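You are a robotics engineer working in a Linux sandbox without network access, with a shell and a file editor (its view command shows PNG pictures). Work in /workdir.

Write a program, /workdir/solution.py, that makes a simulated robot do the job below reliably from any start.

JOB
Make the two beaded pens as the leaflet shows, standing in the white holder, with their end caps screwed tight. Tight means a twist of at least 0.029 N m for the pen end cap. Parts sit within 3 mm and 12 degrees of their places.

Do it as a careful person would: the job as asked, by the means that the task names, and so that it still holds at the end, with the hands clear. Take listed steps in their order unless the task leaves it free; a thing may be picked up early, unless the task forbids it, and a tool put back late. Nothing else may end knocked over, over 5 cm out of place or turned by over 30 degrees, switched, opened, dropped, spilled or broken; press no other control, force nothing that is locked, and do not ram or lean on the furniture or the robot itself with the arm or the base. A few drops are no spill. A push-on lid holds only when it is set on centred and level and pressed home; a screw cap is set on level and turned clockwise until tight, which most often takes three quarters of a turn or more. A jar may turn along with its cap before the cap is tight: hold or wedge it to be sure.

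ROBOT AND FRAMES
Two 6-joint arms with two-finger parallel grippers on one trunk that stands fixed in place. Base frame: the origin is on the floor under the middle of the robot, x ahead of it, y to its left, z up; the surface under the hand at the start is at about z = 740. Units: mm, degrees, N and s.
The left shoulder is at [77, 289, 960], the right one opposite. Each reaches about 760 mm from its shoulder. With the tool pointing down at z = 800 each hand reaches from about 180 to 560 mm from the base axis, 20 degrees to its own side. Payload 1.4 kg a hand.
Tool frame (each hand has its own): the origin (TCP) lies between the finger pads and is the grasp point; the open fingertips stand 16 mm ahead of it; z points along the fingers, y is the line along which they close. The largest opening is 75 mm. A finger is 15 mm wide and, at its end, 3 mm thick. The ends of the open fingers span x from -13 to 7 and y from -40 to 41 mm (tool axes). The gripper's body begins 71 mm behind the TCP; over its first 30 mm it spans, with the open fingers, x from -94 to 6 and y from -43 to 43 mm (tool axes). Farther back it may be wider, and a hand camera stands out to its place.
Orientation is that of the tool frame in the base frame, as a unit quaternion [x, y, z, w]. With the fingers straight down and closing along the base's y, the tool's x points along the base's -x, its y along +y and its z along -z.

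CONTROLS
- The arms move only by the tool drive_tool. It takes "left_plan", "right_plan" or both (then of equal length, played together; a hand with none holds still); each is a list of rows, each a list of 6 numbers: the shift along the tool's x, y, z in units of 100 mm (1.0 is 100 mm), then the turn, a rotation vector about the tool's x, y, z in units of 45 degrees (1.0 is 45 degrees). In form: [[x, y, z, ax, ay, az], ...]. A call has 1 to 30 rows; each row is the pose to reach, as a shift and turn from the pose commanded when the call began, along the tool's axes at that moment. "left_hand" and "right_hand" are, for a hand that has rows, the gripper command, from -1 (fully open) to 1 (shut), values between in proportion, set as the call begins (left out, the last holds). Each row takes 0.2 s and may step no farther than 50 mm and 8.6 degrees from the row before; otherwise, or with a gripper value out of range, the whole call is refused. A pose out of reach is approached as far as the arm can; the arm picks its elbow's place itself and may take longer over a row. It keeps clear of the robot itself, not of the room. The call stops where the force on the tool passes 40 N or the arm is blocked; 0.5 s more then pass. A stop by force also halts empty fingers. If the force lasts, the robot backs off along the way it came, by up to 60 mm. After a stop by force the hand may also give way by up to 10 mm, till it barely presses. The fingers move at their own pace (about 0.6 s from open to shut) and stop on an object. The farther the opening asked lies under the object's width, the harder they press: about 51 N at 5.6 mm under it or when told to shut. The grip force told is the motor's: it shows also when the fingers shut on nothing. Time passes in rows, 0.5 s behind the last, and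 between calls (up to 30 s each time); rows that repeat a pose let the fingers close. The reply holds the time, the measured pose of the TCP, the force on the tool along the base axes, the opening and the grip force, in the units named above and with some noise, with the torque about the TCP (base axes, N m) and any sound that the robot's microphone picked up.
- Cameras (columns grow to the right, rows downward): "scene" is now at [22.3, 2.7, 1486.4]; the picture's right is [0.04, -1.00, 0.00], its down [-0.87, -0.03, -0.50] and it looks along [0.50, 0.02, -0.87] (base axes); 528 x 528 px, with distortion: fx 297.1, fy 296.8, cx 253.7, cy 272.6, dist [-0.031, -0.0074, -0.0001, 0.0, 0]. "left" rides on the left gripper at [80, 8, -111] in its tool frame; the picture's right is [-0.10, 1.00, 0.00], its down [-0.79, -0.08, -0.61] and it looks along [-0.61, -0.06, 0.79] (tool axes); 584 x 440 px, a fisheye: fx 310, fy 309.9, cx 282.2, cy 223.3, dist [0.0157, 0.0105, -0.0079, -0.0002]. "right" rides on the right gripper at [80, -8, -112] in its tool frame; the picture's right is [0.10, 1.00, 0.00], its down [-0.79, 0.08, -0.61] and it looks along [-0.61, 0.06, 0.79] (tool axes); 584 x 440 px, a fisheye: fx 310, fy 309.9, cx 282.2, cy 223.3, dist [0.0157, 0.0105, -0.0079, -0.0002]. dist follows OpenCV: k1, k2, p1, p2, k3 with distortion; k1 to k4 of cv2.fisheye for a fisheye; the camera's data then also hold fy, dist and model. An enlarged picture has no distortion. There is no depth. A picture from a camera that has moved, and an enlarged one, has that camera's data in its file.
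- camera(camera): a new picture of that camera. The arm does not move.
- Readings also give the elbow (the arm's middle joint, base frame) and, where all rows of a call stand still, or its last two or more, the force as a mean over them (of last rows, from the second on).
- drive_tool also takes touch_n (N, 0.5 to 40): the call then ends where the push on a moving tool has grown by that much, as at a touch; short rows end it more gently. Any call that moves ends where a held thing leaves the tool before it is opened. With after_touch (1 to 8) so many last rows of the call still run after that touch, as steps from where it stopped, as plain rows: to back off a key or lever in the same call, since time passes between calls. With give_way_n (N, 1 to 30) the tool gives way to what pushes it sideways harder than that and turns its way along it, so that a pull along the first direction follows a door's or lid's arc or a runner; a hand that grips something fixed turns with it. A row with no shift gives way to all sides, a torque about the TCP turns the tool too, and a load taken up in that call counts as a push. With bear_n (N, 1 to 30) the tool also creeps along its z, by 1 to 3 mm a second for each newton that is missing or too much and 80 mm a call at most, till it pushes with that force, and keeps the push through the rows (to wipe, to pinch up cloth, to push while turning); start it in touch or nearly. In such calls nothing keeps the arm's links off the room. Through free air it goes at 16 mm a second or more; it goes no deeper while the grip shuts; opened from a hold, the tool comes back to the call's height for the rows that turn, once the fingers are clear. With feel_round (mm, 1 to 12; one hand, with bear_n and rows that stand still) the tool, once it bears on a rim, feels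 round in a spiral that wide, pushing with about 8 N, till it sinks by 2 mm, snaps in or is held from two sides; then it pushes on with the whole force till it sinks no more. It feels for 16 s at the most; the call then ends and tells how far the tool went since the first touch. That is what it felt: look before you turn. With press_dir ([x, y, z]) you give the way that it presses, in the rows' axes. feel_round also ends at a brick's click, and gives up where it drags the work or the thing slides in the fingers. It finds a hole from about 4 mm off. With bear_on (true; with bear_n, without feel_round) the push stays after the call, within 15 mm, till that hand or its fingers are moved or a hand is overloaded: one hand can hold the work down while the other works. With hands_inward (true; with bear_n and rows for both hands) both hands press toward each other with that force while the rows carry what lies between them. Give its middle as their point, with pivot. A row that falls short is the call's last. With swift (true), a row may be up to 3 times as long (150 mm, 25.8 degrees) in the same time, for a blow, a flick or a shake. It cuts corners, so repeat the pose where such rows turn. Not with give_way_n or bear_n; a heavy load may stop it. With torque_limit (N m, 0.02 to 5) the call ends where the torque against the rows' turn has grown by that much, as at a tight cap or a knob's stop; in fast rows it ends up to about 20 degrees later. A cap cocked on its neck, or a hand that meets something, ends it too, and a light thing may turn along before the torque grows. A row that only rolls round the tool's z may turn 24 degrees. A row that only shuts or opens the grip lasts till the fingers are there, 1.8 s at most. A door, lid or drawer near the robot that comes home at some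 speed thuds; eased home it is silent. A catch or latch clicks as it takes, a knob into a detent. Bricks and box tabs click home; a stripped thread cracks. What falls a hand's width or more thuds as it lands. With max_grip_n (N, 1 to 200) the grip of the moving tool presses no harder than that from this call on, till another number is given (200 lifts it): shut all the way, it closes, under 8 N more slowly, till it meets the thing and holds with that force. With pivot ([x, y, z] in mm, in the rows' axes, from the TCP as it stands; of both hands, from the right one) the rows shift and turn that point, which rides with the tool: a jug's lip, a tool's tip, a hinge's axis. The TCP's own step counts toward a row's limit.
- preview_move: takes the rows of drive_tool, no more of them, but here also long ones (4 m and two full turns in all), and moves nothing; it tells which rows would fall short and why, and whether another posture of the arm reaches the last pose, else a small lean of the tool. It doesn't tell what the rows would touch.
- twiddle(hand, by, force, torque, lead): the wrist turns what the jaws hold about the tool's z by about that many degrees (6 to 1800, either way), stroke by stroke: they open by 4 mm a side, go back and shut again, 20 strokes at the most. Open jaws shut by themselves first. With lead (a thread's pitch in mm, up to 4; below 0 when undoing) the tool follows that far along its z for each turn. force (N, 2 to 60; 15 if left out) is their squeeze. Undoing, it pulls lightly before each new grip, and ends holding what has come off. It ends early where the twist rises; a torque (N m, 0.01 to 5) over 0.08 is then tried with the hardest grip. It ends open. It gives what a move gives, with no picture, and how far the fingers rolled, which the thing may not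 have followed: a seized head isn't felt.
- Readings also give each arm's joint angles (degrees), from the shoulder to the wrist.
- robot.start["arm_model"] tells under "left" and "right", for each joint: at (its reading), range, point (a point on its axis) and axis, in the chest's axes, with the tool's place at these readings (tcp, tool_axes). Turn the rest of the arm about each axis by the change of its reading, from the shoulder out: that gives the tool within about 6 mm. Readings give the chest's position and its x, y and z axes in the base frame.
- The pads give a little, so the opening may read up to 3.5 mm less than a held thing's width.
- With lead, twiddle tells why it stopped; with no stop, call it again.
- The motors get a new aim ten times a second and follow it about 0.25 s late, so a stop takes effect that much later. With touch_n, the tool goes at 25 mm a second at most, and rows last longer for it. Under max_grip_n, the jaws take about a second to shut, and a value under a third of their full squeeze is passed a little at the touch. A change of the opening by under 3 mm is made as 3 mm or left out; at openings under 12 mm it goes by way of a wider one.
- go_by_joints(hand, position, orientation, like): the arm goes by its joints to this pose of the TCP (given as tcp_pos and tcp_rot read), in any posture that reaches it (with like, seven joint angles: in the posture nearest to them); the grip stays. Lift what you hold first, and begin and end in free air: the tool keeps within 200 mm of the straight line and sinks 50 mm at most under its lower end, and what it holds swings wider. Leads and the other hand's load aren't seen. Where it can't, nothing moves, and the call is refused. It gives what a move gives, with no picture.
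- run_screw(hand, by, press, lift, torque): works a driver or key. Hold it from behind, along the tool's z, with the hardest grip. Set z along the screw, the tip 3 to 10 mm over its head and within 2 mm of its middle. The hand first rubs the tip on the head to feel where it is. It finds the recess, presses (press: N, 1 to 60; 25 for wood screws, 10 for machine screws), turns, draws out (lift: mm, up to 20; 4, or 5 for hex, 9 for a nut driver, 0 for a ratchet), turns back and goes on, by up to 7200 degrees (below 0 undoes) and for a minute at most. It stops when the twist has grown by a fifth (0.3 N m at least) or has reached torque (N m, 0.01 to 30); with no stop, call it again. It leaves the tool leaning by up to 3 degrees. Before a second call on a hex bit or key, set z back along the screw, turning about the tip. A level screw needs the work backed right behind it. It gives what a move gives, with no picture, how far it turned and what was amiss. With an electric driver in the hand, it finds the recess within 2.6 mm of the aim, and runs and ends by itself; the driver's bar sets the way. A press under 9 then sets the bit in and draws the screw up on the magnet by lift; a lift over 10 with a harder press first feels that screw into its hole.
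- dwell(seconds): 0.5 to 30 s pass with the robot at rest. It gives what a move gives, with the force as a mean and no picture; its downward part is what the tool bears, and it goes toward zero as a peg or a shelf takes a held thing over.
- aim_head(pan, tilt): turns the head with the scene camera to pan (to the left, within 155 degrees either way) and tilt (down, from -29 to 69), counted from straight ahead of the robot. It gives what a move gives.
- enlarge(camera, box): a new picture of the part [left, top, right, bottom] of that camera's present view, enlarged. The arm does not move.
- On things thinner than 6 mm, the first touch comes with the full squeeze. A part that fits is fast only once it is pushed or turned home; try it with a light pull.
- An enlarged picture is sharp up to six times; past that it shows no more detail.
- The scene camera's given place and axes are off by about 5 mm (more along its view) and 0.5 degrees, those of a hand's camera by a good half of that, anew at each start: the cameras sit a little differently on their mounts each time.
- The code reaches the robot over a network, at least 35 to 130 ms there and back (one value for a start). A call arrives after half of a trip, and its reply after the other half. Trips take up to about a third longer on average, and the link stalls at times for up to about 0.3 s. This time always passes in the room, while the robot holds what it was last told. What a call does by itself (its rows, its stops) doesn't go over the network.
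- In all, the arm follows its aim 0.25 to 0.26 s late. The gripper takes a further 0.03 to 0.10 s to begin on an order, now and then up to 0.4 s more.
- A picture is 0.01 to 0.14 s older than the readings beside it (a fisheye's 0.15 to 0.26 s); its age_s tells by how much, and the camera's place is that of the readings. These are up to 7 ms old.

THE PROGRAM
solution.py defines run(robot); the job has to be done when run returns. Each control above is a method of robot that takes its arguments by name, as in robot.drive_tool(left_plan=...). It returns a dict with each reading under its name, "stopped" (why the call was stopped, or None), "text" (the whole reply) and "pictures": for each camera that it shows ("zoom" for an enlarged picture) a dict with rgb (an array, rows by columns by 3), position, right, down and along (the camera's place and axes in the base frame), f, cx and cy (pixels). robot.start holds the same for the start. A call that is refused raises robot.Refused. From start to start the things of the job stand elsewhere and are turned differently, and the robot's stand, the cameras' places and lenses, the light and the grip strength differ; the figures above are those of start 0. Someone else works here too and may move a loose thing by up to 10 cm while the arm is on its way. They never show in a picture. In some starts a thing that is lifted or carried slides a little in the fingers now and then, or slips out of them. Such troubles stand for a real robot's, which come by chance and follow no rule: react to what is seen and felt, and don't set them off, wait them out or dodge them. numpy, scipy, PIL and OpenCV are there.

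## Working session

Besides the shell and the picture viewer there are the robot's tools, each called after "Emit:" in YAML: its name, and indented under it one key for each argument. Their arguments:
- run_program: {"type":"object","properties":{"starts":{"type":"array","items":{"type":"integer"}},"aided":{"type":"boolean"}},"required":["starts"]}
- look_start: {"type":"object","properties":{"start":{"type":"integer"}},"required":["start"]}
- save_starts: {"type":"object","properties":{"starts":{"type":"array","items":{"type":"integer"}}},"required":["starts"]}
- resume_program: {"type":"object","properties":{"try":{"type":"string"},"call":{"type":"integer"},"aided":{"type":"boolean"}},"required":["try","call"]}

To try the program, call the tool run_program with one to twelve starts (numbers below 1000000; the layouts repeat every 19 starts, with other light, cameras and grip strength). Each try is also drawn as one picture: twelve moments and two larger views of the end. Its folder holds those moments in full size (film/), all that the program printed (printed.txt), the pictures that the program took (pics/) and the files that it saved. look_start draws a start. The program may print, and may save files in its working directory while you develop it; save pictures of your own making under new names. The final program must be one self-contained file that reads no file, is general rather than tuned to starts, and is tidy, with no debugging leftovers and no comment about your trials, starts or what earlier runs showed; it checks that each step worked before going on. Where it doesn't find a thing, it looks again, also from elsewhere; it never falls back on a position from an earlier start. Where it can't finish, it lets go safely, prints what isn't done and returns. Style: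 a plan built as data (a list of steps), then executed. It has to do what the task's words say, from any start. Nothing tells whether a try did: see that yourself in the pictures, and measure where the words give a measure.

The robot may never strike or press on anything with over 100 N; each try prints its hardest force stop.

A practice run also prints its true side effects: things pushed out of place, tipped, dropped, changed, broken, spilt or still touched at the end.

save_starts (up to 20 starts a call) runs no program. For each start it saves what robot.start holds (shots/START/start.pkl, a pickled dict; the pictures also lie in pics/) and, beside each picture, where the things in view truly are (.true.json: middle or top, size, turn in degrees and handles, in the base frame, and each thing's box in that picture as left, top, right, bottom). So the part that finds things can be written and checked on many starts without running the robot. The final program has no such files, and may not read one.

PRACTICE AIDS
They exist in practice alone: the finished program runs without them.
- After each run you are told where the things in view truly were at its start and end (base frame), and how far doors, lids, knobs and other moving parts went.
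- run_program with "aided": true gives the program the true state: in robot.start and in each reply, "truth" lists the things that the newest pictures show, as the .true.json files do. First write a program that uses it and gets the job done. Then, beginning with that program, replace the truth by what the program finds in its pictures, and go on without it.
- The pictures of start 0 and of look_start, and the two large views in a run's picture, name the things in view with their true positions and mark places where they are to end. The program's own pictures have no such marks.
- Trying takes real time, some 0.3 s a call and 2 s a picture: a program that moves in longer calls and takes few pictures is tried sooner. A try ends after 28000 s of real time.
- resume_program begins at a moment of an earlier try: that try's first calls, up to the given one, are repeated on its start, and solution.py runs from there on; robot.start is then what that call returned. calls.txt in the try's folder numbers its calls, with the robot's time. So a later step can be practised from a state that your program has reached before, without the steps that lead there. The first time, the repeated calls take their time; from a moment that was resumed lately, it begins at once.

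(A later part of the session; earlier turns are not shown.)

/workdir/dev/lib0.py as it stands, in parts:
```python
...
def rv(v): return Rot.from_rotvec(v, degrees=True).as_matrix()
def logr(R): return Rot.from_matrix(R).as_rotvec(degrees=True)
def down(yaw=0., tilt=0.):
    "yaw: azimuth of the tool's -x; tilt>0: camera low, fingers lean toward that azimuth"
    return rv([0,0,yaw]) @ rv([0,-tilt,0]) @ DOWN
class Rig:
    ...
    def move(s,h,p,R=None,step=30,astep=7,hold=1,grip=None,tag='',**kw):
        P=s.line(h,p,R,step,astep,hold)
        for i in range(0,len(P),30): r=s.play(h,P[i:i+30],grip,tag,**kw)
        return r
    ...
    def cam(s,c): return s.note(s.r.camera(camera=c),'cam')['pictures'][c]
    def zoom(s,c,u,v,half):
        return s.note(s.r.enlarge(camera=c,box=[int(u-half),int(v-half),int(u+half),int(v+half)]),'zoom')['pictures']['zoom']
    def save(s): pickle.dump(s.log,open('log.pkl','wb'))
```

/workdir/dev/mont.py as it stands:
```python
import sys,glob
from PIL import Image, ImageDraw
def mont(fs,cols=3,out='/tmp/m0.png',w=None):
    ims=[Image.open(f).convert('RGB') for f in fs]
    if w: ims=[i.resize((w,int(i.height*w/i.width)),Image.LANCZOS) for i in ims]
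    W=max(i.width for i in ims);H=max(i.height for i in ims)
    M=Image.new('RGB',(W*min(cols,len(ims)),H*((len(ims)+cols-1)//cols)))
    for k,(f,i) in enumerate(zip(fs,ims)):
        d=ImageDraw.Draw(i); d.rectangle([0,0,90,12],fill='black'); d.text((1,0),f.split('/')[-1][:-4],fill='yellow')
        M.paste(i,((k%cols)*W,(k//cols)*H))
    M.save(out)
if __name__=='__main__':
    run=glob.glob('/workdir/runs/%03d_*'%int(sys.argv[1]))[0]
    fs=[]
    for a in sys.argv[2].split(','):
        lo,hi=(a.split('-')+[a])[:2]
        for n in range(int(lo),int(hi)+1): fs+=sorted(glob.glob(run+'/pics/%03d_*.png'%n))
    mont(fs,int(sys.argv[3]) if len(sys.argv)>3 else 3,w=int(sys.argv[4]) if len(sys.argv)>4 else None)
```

View /tmp/m0.png

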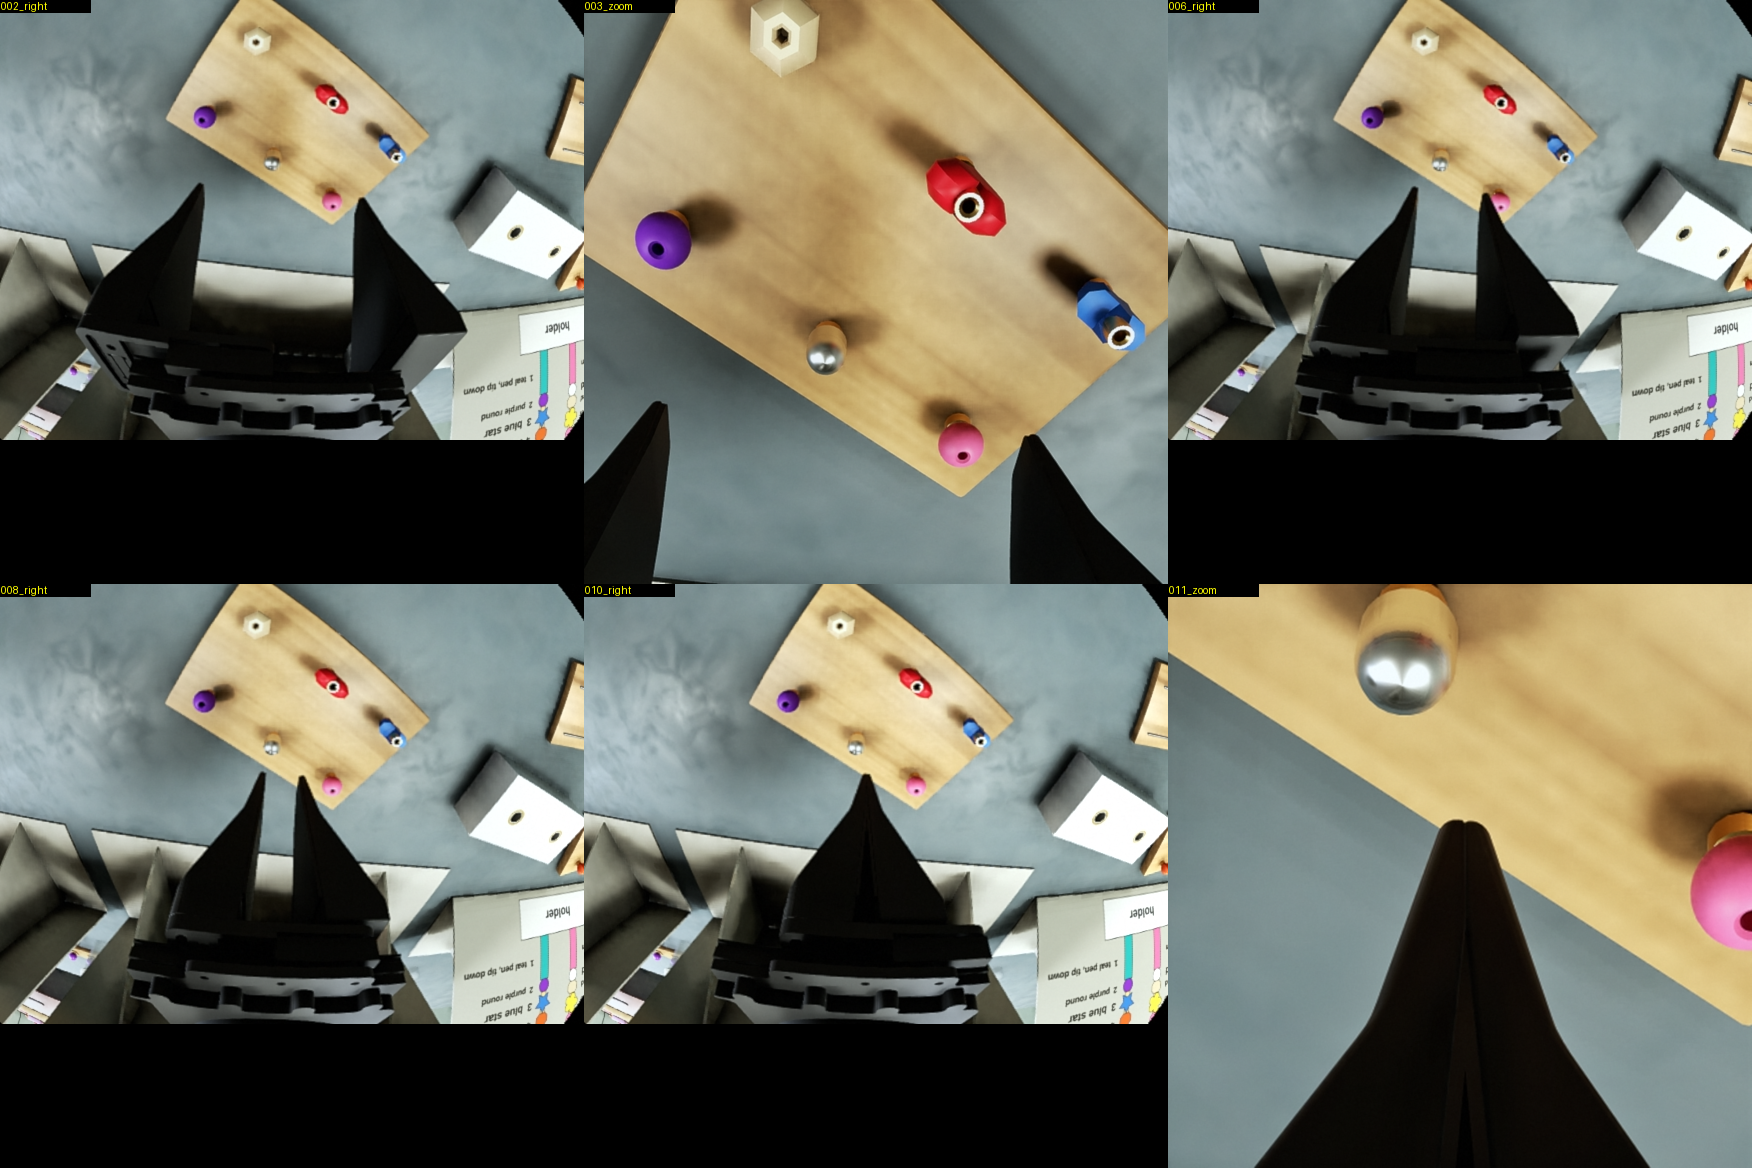

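```bash
cd /workdir; python3 -c "
import pickle,numpy as np
from scipy.spatial.transform import Rotation as Rot
np.set_printoptions(precision=2,suppress=True,linewidth=200)
L=pickle.load(open('runs/004_start2/log.pkl','rb'))
for i,x in enumerate(L):
    if 'right_tcp_pos' in x and (i<48):
        R=Rot.from_quat(x['right_tcp_rot']).as_matrix()
        print(i,x['time_s'],x['cmd']['right'][0],np.array(x['right_tcp_pos'])-x['cmd']['right'][0],Rot.from_matrix(R@x['cmd']['right'][1].T).as_rotvec(degrees=True),x['right_joint angles'],x['right_wrist_force'])
print(L[10]['text']); print(L[1]['text'])
"; head -20 runs/004_start2/calls.txt
```

```text
0 3.2 [ 440. -175.  850.] [-1.3 -1.8  1.6] [ 0.11 -0.23  0.11] [16.2, 41.7, 0.0, 76.9, 61.1, 90.0, 16.2] [-0.7, 0.2, 0.0]
3 5.0 [ 440. -175.  850.] [-0.8 -2.1  0.7] [0.   0.   0.11] [16.2, 42.0, 0.0, 76.6, 61.3, 90.0, 16.2] [-0.1, -0.6, 0.2]
5 6.7 [ 440. -175.  850.] [-0.7 -1.9  0.7] [ 0.   -0.11  0.11] [16.2, 42.0, 0.0, 76.6, 61.3, 90.0, 16.2] [0.4, -1.1, -0.1]
7 8.3 [ 440. -175.  850.] [-0.7 -1.8  0.7] [ 0.   -0.11  0.11] [16.3, 42.0, 0.0, 76.6, 61.3, 90.0, 16.2] [0.3, 0.6, 0.6]
10 10.0 [450. -50. 920.] [ -2.8 -14.3  -7. ] [ 0.23 -0.11  0.23] [28.6, 58.1, 0.0, 33.3, 88.4, 89.8, 28.4] [-1.4, -0.8, -1.0]
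11 10.9 [451. -50. 920.] [ -3.8 -14.2  -6.9] [ 0.34 -0.11  0.23] [28.6, 58.1, 0.0, 33.3, 88.3, 89.8, 28.4] [-1.4, -1.6, -0.9]
12 11.9 [452. -50. 920.] [ -4.  -14.9  -6.8] [ 0.34 -0.23  0.23] [28.5, 58.2, 0.0, 33.0, 88.4, 89.8, 28.4] [-1.6, -1.3, 0.5]
13 12.9 [453. -50. 920.] [ -3.7 -15.1  -8.5] [ 0.34 -0.23  0.11] [28.4, 58.4, 0.0, 33.1, 88.1, 89.8, 28.3] [1.9, 1.7, 0.7]
14 13.8 [454. -50. 920.] [ -4.5 -15.2  -8.6] [ 0.34 -0.23  0.11] [28.4, 58.5, 0.0, 32.9, 88.2, 89.8, 28.3] [-1.2, -0.2, -0.2]
15 14.8 [455. -50. 920.] [ -4.9 -16.   -8.6] [ 0.34 -0.23  0.  ] [28.3, 58.5, 0.0, 32.9, 88.2, 89.8, 28.2] [-0.9, -1.0, -0.2]
16 15.9 [456. -50. 920.] [ -4.5 -16.  -10. ] [ 0.46 -0.34 -0.11] [28.2, 58.5, 0.0, 33.2, 87.7, 89.7, 28.2] [4.7, 2.4, 1.0]
17 16.9 [457. -50. 920.] [ -5.3 -15.8  -9.9] [ 0.46 -0.34  0.  ] [28.2, 58.7, 0.0, 32.8, 87.9, 89.8, 28.2] [-0.9, -0.7, -0.1]
18 17.9 [458. -50. 920.] [ -6.3 -15.8  -9.9] [ 0.46 -0.34  0.  ] [28.2, 58.7, 0.0, 32.8, 87.9, 89.8, 28.2] [0.4, -0.3, -0.2]
19 18.9 [457. -50. 920.] [ -6.  -16.5 -11.7] [ 0.34 -0.23  0.  ] [28.2, 58.5, 0.0, 33.6, 87.5, 89.8, 28.2] [0.6, 1.2, 0.3]
20 19.8 [456. -50. 920.] [ -6.6 -16.7 -13. ] [ 0.34 -0.11  0.  ] [28.2, 57.8, 0.0, 35.3, 86.7, 89.8, 28.2] [2.2, 0.4, 0.4]
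21 20.8 [455. -50. 920.] [ -6.5 -17.  -12.9] [0.34 0.   0.  ] [28.3, 57.5, 0.0, 35.9, 86.5, 89.8, 28.2] [0.9, 0.6, 0.1]
22 21.7 [454. -50. 920.] [ -6.2 -17.  -12.9] [0.23 0.   0.  ] [28.3, 57.2, 0.0, 36.5, 86.2, 89.8, 28.2] [0.5, 1.2, -0.2]
23 22.7 [453. -50. 920.] [ -5.9 -17.2 -12.8] [0.23 0.   0.11] [28.3, 56.7, 0.0, 37.3, 85.8, 89.8, 28.2] [1.4, 1.3, 0.0]
24 23.6 [452. -50. 920.] [ -6.2 -17.6 -12.8] [0.34 0.   0.11] [28.3, 56.0, 0.0, 38.7, 85.2, 89.8, 28.2] [1.1, 0.3, 0.3]
25 24.6 [451. -50. 920.] [ -5.2 -17.7 -12.9] [0.23 0.   0.11] [28.3, 56.0, 0.0, 38.7, 85.2, 89.8, 28.2] [1.4, -0.5, -0.2]
26 25.6 [450. -50. 920.] [ -4.6 -17.3 -12.7] [0.34 0.   0.11] [28.4, 55.8, 0.0, 39.0, 85.0, 89.8, 28.2] [0.7, 1.4, -0.2]
27 26.6 [449. -50. 920.] [ -5.1 -18.5 -12.7] [0.23 0.   0.11] [28.4, 55.1, 0.0, 40.3, 84.5, 89.8, 28.2] [1.2, 1.0, -0.2]
28 27.5 [448. -50. 920.] [ -5.  -18.2 -12.2] [0.23 0.   0.23] [28.4, 54.8, 0.0, 40.7, 84.3, 89.8, 28.3] [1.2, 1.6, 0.7]
29 28.5 [447. -50. 920.] [ -4.5 -18.4 -12.5] [0.34 0.   0.23] [28.4, 54.5, 0.0, 41.5, 83.9, 89.8, 28.3] [0.6, 0.9, -0.1]
30 29.4 [446. -50. 920.] [ -4.8 -19.  -13.3] [0.34 0.   0.23] [28.5, 53.8, 0.0, 42.9, 83.2, 89.8, 28.3] [1.3, 0.5, 0.4]
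31 30.4 [445. -50. 920.] [ -5.  -19.1 -13.3] [0.23 0.   0.11] [28.5, 53.3, 0.0, 43.8, 82.8, 89.8, 28.4] [-1.2, -1.7, -0.4]
32 31.4 [444. -50. 920.] [ -3.9 -19.3 -13. ] [0.34 0.   0.11] [28.5, 53.3, 0.0, 43.8, 82.8, 89.8, 28.3] [0.2, 0.3, 0.4]
33 32.3 [443. -50. 920.] [ -4.4 -19.1 -13.8] [0.23 0.   0.11] [28.6, 52.9, 0.0, 44.7, 82.3, 89.8, 28.5] [1.4, 0.7, -0.6]
34 33.3 [442. -50. 920.] [ -4.7 -18.4 -13.5] [0.34 0.   0.11] [28.7, 52.5, 0.0, 45.4, 82.0, 89.8, 28.6] [1.2, 1.6, -0.4]
35 34.3 [443. -50. 920.] [ -5.6 -18.6 -13.4] [0.23 0.   0.11] [28.7, 52.5, 0.0, 45.3, 82.1, 89.8, 28.6] [-0.2, -0.4, -0.2]
36 35.2 [444. -50. 920.] [ -4.2 -17.6 -10. ] [ 0.46 -0.46  0.11] [28.7, 52.6, 0.0, 44.2, 82.5, 89.8, 28.6] [-0.2, -0.6, -0.3]
37 36.2 [445. -50. 920.] [ -4.8 -17.8  -8.8] [ 0.57 -0.57  0.11] [28.6, 52.7, 0.0, 43.8, 82.7, 89.8, 28.6] [-0.8, -1.1, -0.2]
38 37.2 [446. -50. 920.] [ -4.3 -17.4  -8.1] [ 0.57 -0.69  0.  ] [28.6, 53.1, 0.0, 42.8, 83.1, 89.8, 28.6] [-2.6, -1.3, -0.4]
39 38.1 [447. -50. 920.] [ -4.8 -17.2  -8.5] [ 0.57 -0.69  0.  ] [28.6, 53.3, 0.0, 42.6, 83.1, 89.8, 28.6] [-1.3, -0.3, -1.1]
40 39.1 [448. -50. 920.] [ -5.2 -17.   -9. ] [ 0.57 -0.69  0.  ] [28.5, 53.6, 0.0, 42.1, 83.4, 89.8, 28.6] [-2.7, -1.7, -0.8]
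41 40.1 [449. -50. 920.] [ -5.6 -16.   -9. ] [ 0.57 -0.69  0.11] [28.6, 54.2, 0.0, 41.1, 83.9, 89.8, 28.6] [-3.0, -0.6, 0.7]
42 41.0 [450. -50. 920.] [ -6.2 -17.1  -8.5] [ 0.57 -0.69  0.  ] [28.5, 54.1, 0.0, 41.1, 83.9, 89.8, 28.5] [-1.5, 0.2, -0.3]
43 42.0 [450. -49. 920.] [ -5.4 -17.3  -8.3] [ 0.57 -0.69  0.  ] [28.5, 54.7, 0.0, 40.0, 84.4, 89.8, 28.5] [-1.7, -1.3, -0.7]
44 43.0 [450. -48. 920.] [ -5.4 -17.4  -8.4] [ 0.57 -0.69  0.11] [28.6, 54.9, 0.0, 39.6, 84.6, 89.8, 28.6] [-1.7, -1.2, -0.4]
45 43.9 [450. -47. 920.] [ -4.9 -17.9  -8.8] [ 0.57 -0.69  0.11] [28.7, 55.2, 0.0, 39.1, 84.8, 89.8, 28.6] [-1.2, -0.7, 0.3]
46 44.9 [450. -46. 920.] [ -4.9 -18.9  -8.8] [ 0.57 -0.69  0.11] [28.7, 55.2, 0.0, 39.1, 84.8, 89.8, 28.6] [-1.3, -1.3, 0.1]
47 45.8 [450. -45. 920.] [ -4.2 -18.7  -9.3] [ 0.57 -0.69  0.11] [28.7, 55.7, 0.0, 38.2, 85.1, 89.8, 28.7] [-1.0, -0.8, -0.9]
time_s: 10.0
left_tcp_pos: [252.1, 480.5, 970.1]
left_tcp_rot: [-0.001, 1.0, 0.005, 0.0]
left_wrist_force: [-0.6, 0.1, -0.1]
left_wrist_torque: [0.0, 0.03, -0.02]
left_gripper_width: 75.1
left_grip_force: 0.1
left_joint angles: [-37.1, 5.2, 0.0, 101.5, 73.0, 90.5, -37.1]
left_elbow: [95.0, 325.9, 1223.1]
right_tcp_pos: [447.2, -64.3, 913.0]
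right_tcp_rot: [-0.002, 1.0, 0.002, 0.001]
right_wrist_force: [-1.4, -0.8, -1.0]
right_wrist_torque: [-0.02, 0.01, 0.03]
right_gripper_width: 0.0
right_grip_force: 34.4
right_joint angles: [28.6, 58.1, 0.0, 33.3, 88.4, 89.8, 28.4]
right_elbow: [274.0, -182.9, 1099.9]
right hand out of reach, approached as far as the arm can: row 5 (row 5: joint 4 at its end (1 is at the shoulder); short by 19.0 mm and 0.0 degrees)
right joints allow a turn about the tool's z of: [90.0, -10.0]
chest position: [-0.1, 0.2, 960.1]
chest axes: [[1.0, 0.0, 0.0], [0.0, 1.0, 0.0], [0.0, 0.0, 1.0]]
head pan, tilt: [7.9, 61.7]
taken
1 3.2 s drive_tool
2 3.2 s camera
3 3.3 s enlarge
4 5.0 s drive_tool
5 5.1 s camera
6 6.7 s drive_tool
7 6.7 s camera
8 8.3 s drive_tool
9 8.3 s camera
10 8.4 s enlarge
11 10.0 s drive_tool
12 10.9 s drive_tool
13 11.9 s drive_tool
14 12.9 s drive_tool
15 13.8 s drive_tool
16 14.8 s drive_tool
17 15.9 s drive_tool
18 16.9 s drive_tool
19 17.9 s drive_tool
20 18.9 s drive_tool
```

```bash
cd /workdir/dev; cat > kin.py <<'EOF'
from lib0 import *
class Kin:
    def __init__(s,m,chest=(0,0,960)):
        k=[0,1,3,4,5,6]
        s.q0=np.array(m['at'])[k]; s.rng=np.array(m['range'])[k]
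        s.pt=np.array(m['point'])[k]+chest; s.ax=np.array(m['axis'])[k]; s.ax/=np.linalg.norm(s.ax,axis=1)[:,None]
        s.p0=np.array(m['tcp'])+chest; s.R0=Rot.from_matrix(np.array(m['tool_axes']).T).as_matrix()
    def fk(s,q,full=False):
        R=np.eye(3); t=np.zeros(3); P=[];A=[]
        for i in range(6):
            P.append(R@s.pt[i]+t); A.append(R@s.ax[i])
            r=rv(s.ax[i]*(q[i]-s.q0[i])); t=R@(s.pt[i]-r@s.pt[i])+t; R=R@r
        p=R@s.p0+t
        if full: return p,R@s.R0,np.array(P),np.array(A)
        return p,R@s.R0
    def jac(s,q):
        p,R,P,A=s.fk(q,True)
        return np.vstack([np.radians(np.cross(A,p-P)).T,A.T])
    def ik(s,p,R,q=None):
        q=np.array([0,30,80,60,90,0.]) if q is None else np.array(q,float)
        for i in range(40):
            a,B=s.fk(q); e=np.r_[p-a,logr(R@B.T)]
            if np.abs(e).max()<.01: return q
            J=s.jac(q); W=np.array([1,1,1,4,4,4])[:,None]
            d=np.linalg.solve((W*J).T@(W*J)+.01*np.eye(6),(W*J).T@(W[:,0]*e)); q=q+d*min(1,25/np.abs(d).max())
        return None
    def margin(s,q): return -99 if q is None else np.minimum(q-s.rng[:,0],s.rng[:,1]-q).min()
EOF
python3 -c "
from kin import *
import json
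d=pickle.load(open('../shots/0/start.pkl','rb'))
K={h:Kin(d['arm_model'][h]) for h in ('left','right')}
for h in K:
    p,R,P,A=K[h].fk([0,0,90,90,90,0],True); print(h,p,R,P,A,sep='\n')
for s in range(19):
    t=json.load(open(f'../shots/{s}/pics/000_scene.true.json'))['things']
    H=[x for x in t if x['name']=='pen holder'][0]; pens=[x for x in t if x['name']=='beadable pen']; caps=[x for x in t if x['name']=='pen end cap']
    c=np.array(H['centre']); a=np.radians(H['yaw']); u=np.array([np.cos(a),np.sin(a),0]); u*=np.sign(u[1])
    ho=[c+35*u,c-35*u]
    print(s,'holder',c[:2],H['yaw'],'dist L',[int(np.hypot(*(x[:2]-[60,300]))) for x in ho],'R',[int(np.hypot(*(x[:2]-[60,-300]))) for x in ho],'pens',np.mean([x['centre'][:2] for x in pens],0),pens[0]['yaw'],'caps',[(x['centre'][:2],x['yaw']) for x in sorted(caps,key=lambda x:x['centre'][1])])
"
```

```text
left
[ 280.98  300.05 1043.73]
[[-1. -0. -0.]
 [-0.  1.  0.]
 [ 0.  0. -1.]]
[[  60.    300.    919.1 ]
 [  79.95  299.99  960.  ]
 [  80.05  299.98 1224.02]
 [ 325.    300.02 1284.03]
 [ 364.49  300.05 1209.97]
 [ 325.01  300.05 1174.72]]
[[ 0.  0. -1.]
 [-0.  1.  0.]
 [-0.  1.  0.]
 [-0.  1. -0.]
 [ 1.  0. -0.]
 [ 0. -0.  1.]]
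right
[ 280.97 -299.99 1043.7 ]
[[-1.  0.  0.]
 [ 0.  1.  0.]
 [-0.  0. -1.]]
[[  60.   -300.    919.1 ]
 [  80.   -299.93  960.  ]
 [  79.92 -299.98 1224.03]
 [ 324.97 -299.93 1284.07]
 [ 364.51 -300.05 1209.97]
 [ 324.98 -299.99 1174.77]]
[[ 0.  0.  1.]
 [ 0.  1.  0.]
 [ 0.  1.  0.]
 [ 0.  1.  0.]
 [-1.  0. -0.]
 [ 0.  0. -1.]]
0 holder [479.  38.] 88.0 dist L [477, 512] R [561, 516] pens [373.5  35.5] -94.0 caps [([412.0, -190.0], -79.0), ([443.0, 254.0], -68.0)]
1 holder [485.  76.] -110.0 dist L [476, 486] R [598, 536] pens [357.  69.] -96.0 caps [([408.0, -143.0], -69.0), ([410.0, 305.0], -87.0)]
2 holder [488.  78.] 78.0 dist L [474, 492] R [599, 543] pens [365.5 130.5] -83.0 caps [([455.0, -183.0], -120.0), ([481.0, 289.0], -69.0)]
3 holder [518.  49.] -111.0 dist L [518, 528] R [605, 546] pens [369.   58.5] -99.0 caps [([408.0, -193.0], -80.0), ([379.0, 265.0], -77.0)]
4 holder [544. -31.] 109.0 dist L [558, 614] R [560, 548] pens [384.  -40.5] -86.0 caps [([588.0, -270.0], -84.0), ([462.0, 191.0], -95.0)]
5 holder [509.  40.] 113.0 dist L [491, 547] R [572, 555] pens [377.5  -5. ] -101.0 caps [([513.0, -205.0], -89.0), ([474.0, 323.0], -91.0)]
6 holder [517.  18.] 133.0 dist L [503, 570] R [552, 562] pens [333.  51.] -150.0 caps [([398.0, -126.0], -138.0), ([604.0, 209.0], -144.0)]
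7 holder [564.  39.] -75.0 dist L [544, 591] R [619, 596] pens [405.   42.5] -73.0 caps [([526.0, -176.0], -112.0), ([524.0, 304.0], -68.0)]
8 holder [551. -87.] -8.0 dist L [595, 655] R [505, 565] pens [406.5  17.5] -79.0 caps [([518.0, -230.0], -89.0), ([428.0, 243.0], -100.0)]
9 holder [505.  85.] -8.0 dist L [461, 527] R [566, 612] pens [346.5  42. ] -77.0 caps [([507.0, -208.0], -106.0), ([383.0, 261.0], -79.0)]
10 holder [553.  49.] -84.0 dist L [534, 573] R [621, 587] pens [398.   13.5] -76.0 caps [([514.0, -217.0], -97.0), ([479.0, 295.0], -76.0)]
11 holder [447.  63.] -81.0 dist L [431, 477] R [551, 511] pens [301.   44.5] -76.0 caps [([442.0, -175.0], -106.0), ([418.0, 324.0], -93.0)]
12 holder [496. 100.] -79.0 dist L [460, 500] R [610, 574] pens [335.   32.5] -89.0 caps [([401.0, -156.0], -83.0), ([381.0, 282.0], -73.0)]
13 holder [554.  18.] -56.0 dist L [537, 600] R [587, 589] pens [418. -15.] -92.0 caps [([557.0, -257.0], -97.0), ([471.0, 248.0], -105.0)]
14 holder [501.  84.] 45.0 dist L [503, 480] R [619, 549] pens [344.5  52.5] -103.0 caps [([531.0, -146.0], -103.0), ([408.0, 314.0], -98.0)]
15 holder [505. 110.] -56.0 dist L [454, 513] R [611, 600] pens [348.   92.5] -81.0 caps [([452.0, -149.0], -58.0), ([471.0, 378.0], -112.0)]
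16 holder [473.  72.] -73.0 dist L [447, 497] R [571, 541] pens [315.   40.5] -59.0 caps [([365.0, -141.0], -80.0), ([351.0, 302.0], -122.0)]
17 holder [520.  76.] 100.0 dist L [491, 532] R [611, 577] pens [349.  53.] -106.0 caps [([454.0, -172.0], -110.0), ([392.0, 267.0], -65.0)]
18 holder [547.  96.] -102.0 dist L [522, 535] R [655, 600] pens [399.  101.5] -89.0 caps [([513.0, -155.0], -86.0), ([487.0, 307.0], -69.0)]
```

```bash
cd /workdir/dev; cat ../runs/004_start2/pics/003_zoom.json; echo; cat ../runs/004_start2/pics/011_zoom.json; echo; cat >> lib0.py <<'EOF'
SH={'left':np.array([60.,300.]),'right':np.array([60.,-300.])}
def azim(h,p): return np.degrees(np.arctan2(p[1]-SH[h][1],p[0]-SH[h][0]))
def project(pic,P):
    P=np.atleast_2d(P)-pic['position']; x,y,z=P@pic['right'],P@pic['down'],P@pic['along']
    m=pic.get('model'); r=np.hypot(x,y)+1e-9
    if m=='fisheye':
        t=np.arctan2(r,z); k=pic['dist']; s=t*(1+k[0]*t**2+k[1]*t**4+k[2]*t**6+k[3]*t**8)/r
    elif m=='radial':
        k=pic['dist']; q=(r/z)**2; s=(1+k[0]*q+k[1]*q*q)/z
    else: s=1/z
    return np.c_[pic['cx']+pic['f']*s*x,pic['cy']+pic.get('fy',pic['f'])*s*y]
def things(robot,name): return sorted([x for x in robot.start['truth'] if x['name']==name],key=lambda x:x['centre'][1])
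EOF
cat > e2.py <<'EOF'
def run(robot):
    g=Rig(robot); t0=time.time()
    caps=things(robot,'pen end cap')
    for h,cap in zip(('right','left'),caps):
        a=np.radians(cap['yaw']); n=np.array([-np.sin(a),np.cos(a),0])
        c=np.array(cap['centre'])+(30*n if h=='left' else -30*n)
        home=g.cmd[h]
        az=azim(h,c)
        for t,dy,z in [(15,0,850),(35,0,840),(45,0,840),(35,-40,840),(35,-80,840),(35,0,840),(35,40,840),(35,80,840),(35,0,840),(35,0,900)]:
            r=g.move(h,[c[0],c[1],z],down(az+dy,t),hold=2,tag='pose')
            if 'reach' in r['text']: print([l for l in r['text'].split('\n') if 'reach' in l])
            p=g.cam(h)
        g.move(h,*home)
    g.move('right',[400,-60,900],down(10,35),grip=.6)
    g.move('left',[400,190,900],down(-80,45))
    p=g.cam('left'); g.zoom('left',282,230,140)
    g.cam('right'); g.cam('scene')
    print(time.time()-t0)
    g.save()
EOF
cat lib0.py e2.py > ../solution.py
```

```text
{"position": [358.1, -184.7, 962.2], "right": [-0.0991, 0.9951, 0.0008], "down": [0.7836, 0.0775, 0.6164], "along": [0.6134, 0.0617, -0.7874], "f": 696.1, "cx": 263.2, "cy": 493.6, "age_s": 0.167}
{"position": [358.8, -184.4, 961.5], "right": [-0.0993, 0.995, 0.0004], "down": [0.7847, 0.078, 0.6149], "along": [0.6117, 0.0614, -0.7887], "f": 1764.0, "cx": 293.0, "cy": 429.3, "age_s": 0.192}
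```

Emit:
run_program:
  starts: [2,18,21]
  aided: true

```text
start 2: the program ran to its end; ended at 61 s after 48 calls; force stops 0; side effects: none; picture: runs/005_start2/film.png
truly, at the start (base frame, mm): pen holder middle [488.0, 78.0, 760.0], turned 78.0 degrees; beadable pen middle [344.0, 128.0, 764.0], turned -83.0 degrees; round bead middle [537.0, 310.0, 769.0], turned -69.0 degrees; faceted bead middle [376.0, -201.0, 769.0], turned -120.0 degrees; flower bead middle [500.0, 238.0, 774.0], turned -69.0 degrees; round bead middle [483.0, -136.0, 769.0], turned -120.0 degrees; beadable pen middle [387.0, 133.0, 764.0], turned -83.0 degrees; round bead middle [428.0, -231.0, 769.0], turned -120.0 degrees; star bead middle [431.0, -106.0, 774.0], turned -120.0 degrees; faceted bead middle [557.0, 258.0, 769.0], turned -69.0 degrees; round bead middle [462.0, 340.0, 769.0], turned -69.0 degrees; pen end cap middle [481.0, 289.0, 769.0], turned -69.0 degrees; pen end cap middle [455.0, -183.0, 769.0], turned -120.0 degrees; short divider middle [390.0, -620.0, 764.0], turned -90.0 degrees; long divider middle [430.0, -620.0, 764.0], turned -90.0 degrees; short divider middle [470.0, -620.0, 764.0], turned -90.0 degrees
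truly, at the end (base frame, mm): pen holder middle [488.0, 78.0, 760.0], turned 78.0 degrees; beadable pen middle [344.0, 128.0, 764.0], turned -83.0 degrees; round bead middle [537.0, 310.0, 769.0], turned -69.0 degrees; faceted bead middle [376.0, -201.0, 769.0], turned -120.0 degrees; flower bead middle [500.0, 238.0, 774.0], turned -69.0 degrees; round bead middle [483.0, -136.0, 769.0], turned -120.0 degrees; beadable pen middle [387.0, 133.0, 764.0], turned -83.0 degrees; round bead middle [428.0, -231.0, 769.0], turned -120.0 degrees; star bead middle [431.0, -106.0, 774.0], turned -120.0 degrees; faceted bead middle [557.0, 258.0, 769.0], turned -69.0 degrees; round bead middle [462.0, 340.0, 769.0], turned -69.0 degrees; pen end cap middle [481.0, 289.0, 769.0], turned -69.0 degrees; pen end cap middle [455.0, -183.0, 769.0], turned -120.0 degrees; heart bead middle [403.0, -153.0, 774.0], turned -120.0 degrees; pen rest middle [365.0, 134.0, 752.0], turned -83.0 degrees; pin board middle [429.0, -168.0, 754.0], turned -120.0 degrees
107.686527967453

start 18: the program ran to its end; ended at 63 s after 48 calls; force stops 0; side effects: none; picture: runs/005_start18/film.png
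truly, at the start (base frame, mm): pen holder middle [547.0, 96.0, 760.0], turned -102.0 degrees; beadable pen middle [377.0, 101.0, 764.0], turned -89.0 degrees; round bead middle [543.0, 328.0, 769.0], turned -69.0 degrees; faceted bead middle [457.0, -214.0, 769.0], turned -86.0 degrees; flower bead middle [506.0, 256.0, 774.0], turned -69.0 degrees; round bead middle [510.0, -100.0, 769.0], turned -86.0 degrees; beadable pen middle [421.0, 102.0, 764.0], turned -89.0 degrees; round bead middle [517.0, -209.0, 769.0], turned -86.0 degrees; star bead middle [450.0, -104.0, 774.0], turned -86.0 degrees; faceted bead middle [562.0, 277.0, 769.0], turned -69.0 degrees; round bead middle [467.0, 358.0, 769.0], turned -69.0 degrees; pen end cap middle [487.0, 307.0, 769.0], turned -69.0 degrees; pen end cap middle [513.0, -155.0, 769.0], turned -86.0 degrees; short divider middle [440.0, -670.0, 764.0], turned -90.0 degrees; cube bead middle [523.0, 379.0, 768.0], turned -69.0 degrees; long divider middle [480.0, -670.0, 764.0], turned -90.0 degrees
truly, at the end (base frame, mm): pen holder middle [547.0, 96.0, 760.0], turned -102.0 degrees; beadable pen middle [377.0, 101.0, 764.0], turned -89.0 degrees; round bead middle [543.0, 328.0, 769.0], turned -69.0 degrees; faceted bead middle [457.0, -214.0, 769.0], turned -86.0 degrees; flower bead middle [506.0, 256.0, 774.0], turned -69.0 degrees; round bead middle [510.0, -100.0, 769.0], turned -86.0 degrees; beadable pen middle [421.0, 102.0, 764.0], turned -89.0 degrees; round bead middle [517.0, -209.0, 769.0], turned -86.0 degrees; star bead middle [450.0, -104.0, 774.0], turned -86.0 degrees; faceted bead middle [562.0, 277.0, 769.0], turned -69.0 degrees; round bead middle [467.0, 358.0, 769.0], turned -69.0 degrees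; pen end cap middle [487.0, 307.0, 769.0], turned -69.0 degrees; pen end cap middle [513.0, -155.0, 769.0], turned -86.0 degrees; heart bead middle [453.0, -159.0, 774.0], turned -86.0 degrees; pen rest middle [399.0, 105.0, 752.0], turned -89.0 degrees; pin board middle [483.0, -157.0, 754.0], turned -86.0 degrees
109.78642678260803

start 21: the program ran to its end; ended at 60 s after 48 calls; force stops 0; side effects: none; picture: runs/005_start21/film.png
truly, at the start (base frame, mm): pen holder middle [488.0, 78.0, 760.0], turned 78.0 degrees; beadable pen middle [344.0, 128.0, 764.0], turned -83.0 degrees; round bead middle [537.0, 310.0, 769.0], turned -69.0 degrees; faceted bead middle [376.0, -201.0, 769.0], turned -120.0 degrees; flower bead middle [500.0, 238.0, 774.0], turned -69.0 degrees; round bead middle [483.0, -136.0, 769.0], turned -120.0 degrees; beadable pen middle [387.0, 133.0, 764.0], turned -83.0 degrees; round bead middle [428.0, -231.0, 769.0], turned -120.0 degrees; star bead middle [431.0, -106.0, 774.0], turned -120.0 degrees; faceted bead middle [557.0, 258.0, 769.0], turned -69.0 degrees; round bead middle [462.0, 340.0, 769.0], turned -69.0 degrees; pen end cap middle [481.0, 289.0, 769.0], turned -69.0 degrees; pen end cap middle [455.0, -183.0, 769.0], turned -120.0 degrees; short divider middle [390.0, -620.0, 764.0], turned -90.0 degrees; long divider middle [430.0, -620.0, 764.0], turned -90.0 degrees; short divider middle [470.0, -620.0, 764.0], turned -90.0 degrees
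truly, at the end (base frame, mm): pen holder middle [488.0, 78.0, 760.0], turned 78.0 degrees; beadable pen middle [344.0, 128.0, 764.0], turned -83.0 degrees; round bead middle [537.0, 310.0, 769.0], turned -69.0 degrees; faceted bead middle [376.0, -201.0, 769.0], turned -120.0 degrees; flower bead middle [500.0, 238.0, 774.0], turned -69.0 degrees; round bead middle [483.0, -136.0, 769.0], turned -120.0 degrees; beadable pen middle [387.0, 133.0, 764.0], turned -83.0 degrees; round bead middle [428.0, -231.0, 769.0], turned -120.0 degrees; star bead middle [431.0, -106.0, 774.0], turned -120.0 degrees; faceted bead middle [557.0, 258.0, 769.0], turned -69.0 degrees; round bead middle [462.0, 340.0, 769.0], turned -69.0 degrees; pen end cap middle [481.0, 289.0, 769.0], turned -69.0 degrees; pen end cap middle [455.0, -183.0, 769.0], turned -120.0 degrees; heart bead middle [403.0, -153.0, 774.0], turned -120.0 degrees; pen rest middle [365.0, 134.0, 752.0], turned -83.0 degrees; pin board middle [429.0, -168.0, 754.0], turned -120.0 degrees
102.38685488700867
```

```bash
cd /workdir; ls runs/005_start2/pics | grep png | tr '\n' ' '; python3 dev/mont.py 5 1-1; python3 -c "
import sys; sys.path.insert(0,'dev')
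from mont import *
fs=sorted(glob.glob('runs/005_start2/pics/*.png'))
mont([fs[i] for i in (3,4,5,7,10,12)]+fs[-4:-1],3)"
```

```text
000_left.png 000_right.png 000_scene.png 002_right.png 005_right.png 007_right.png 009_right.png 012_right.png 014_right.png 017_right.png 019_right.png 022_right.png 024_right.png 028_left.png 030_left.png 032_left.png 035_left.png 037_left.png 040_left.png 042_left.png 044_left.png 047_left.png 049_left.png 054_left.png 055_zoom.png 056_right.png 057_scene.png Traceback (most recent call last):
  File "/workdir/dev/mont.py", line 18, in <module>
    mont(fs,int(sys.argv[3]) if len(sys.argv)>3 else 3,w=int(sys.argv[4]) if len(sys.argv)>4 else None)
    ~~~~^^^^^^^^^^^^^^^^^^^^^^^^^^^^^^^^^^^^^^^^^^^^^^^^^^^^^^^^^^^^^^^^^^^^^^^^^^^^^^^^^^^^^^^^^^^^^^^
  File "/workdir/dev/mont.py", line 6, in mont
    W=max(i.width for i in ims);H=max(i.height for i in ims)
ValueError: max() iterable argument is empty
```

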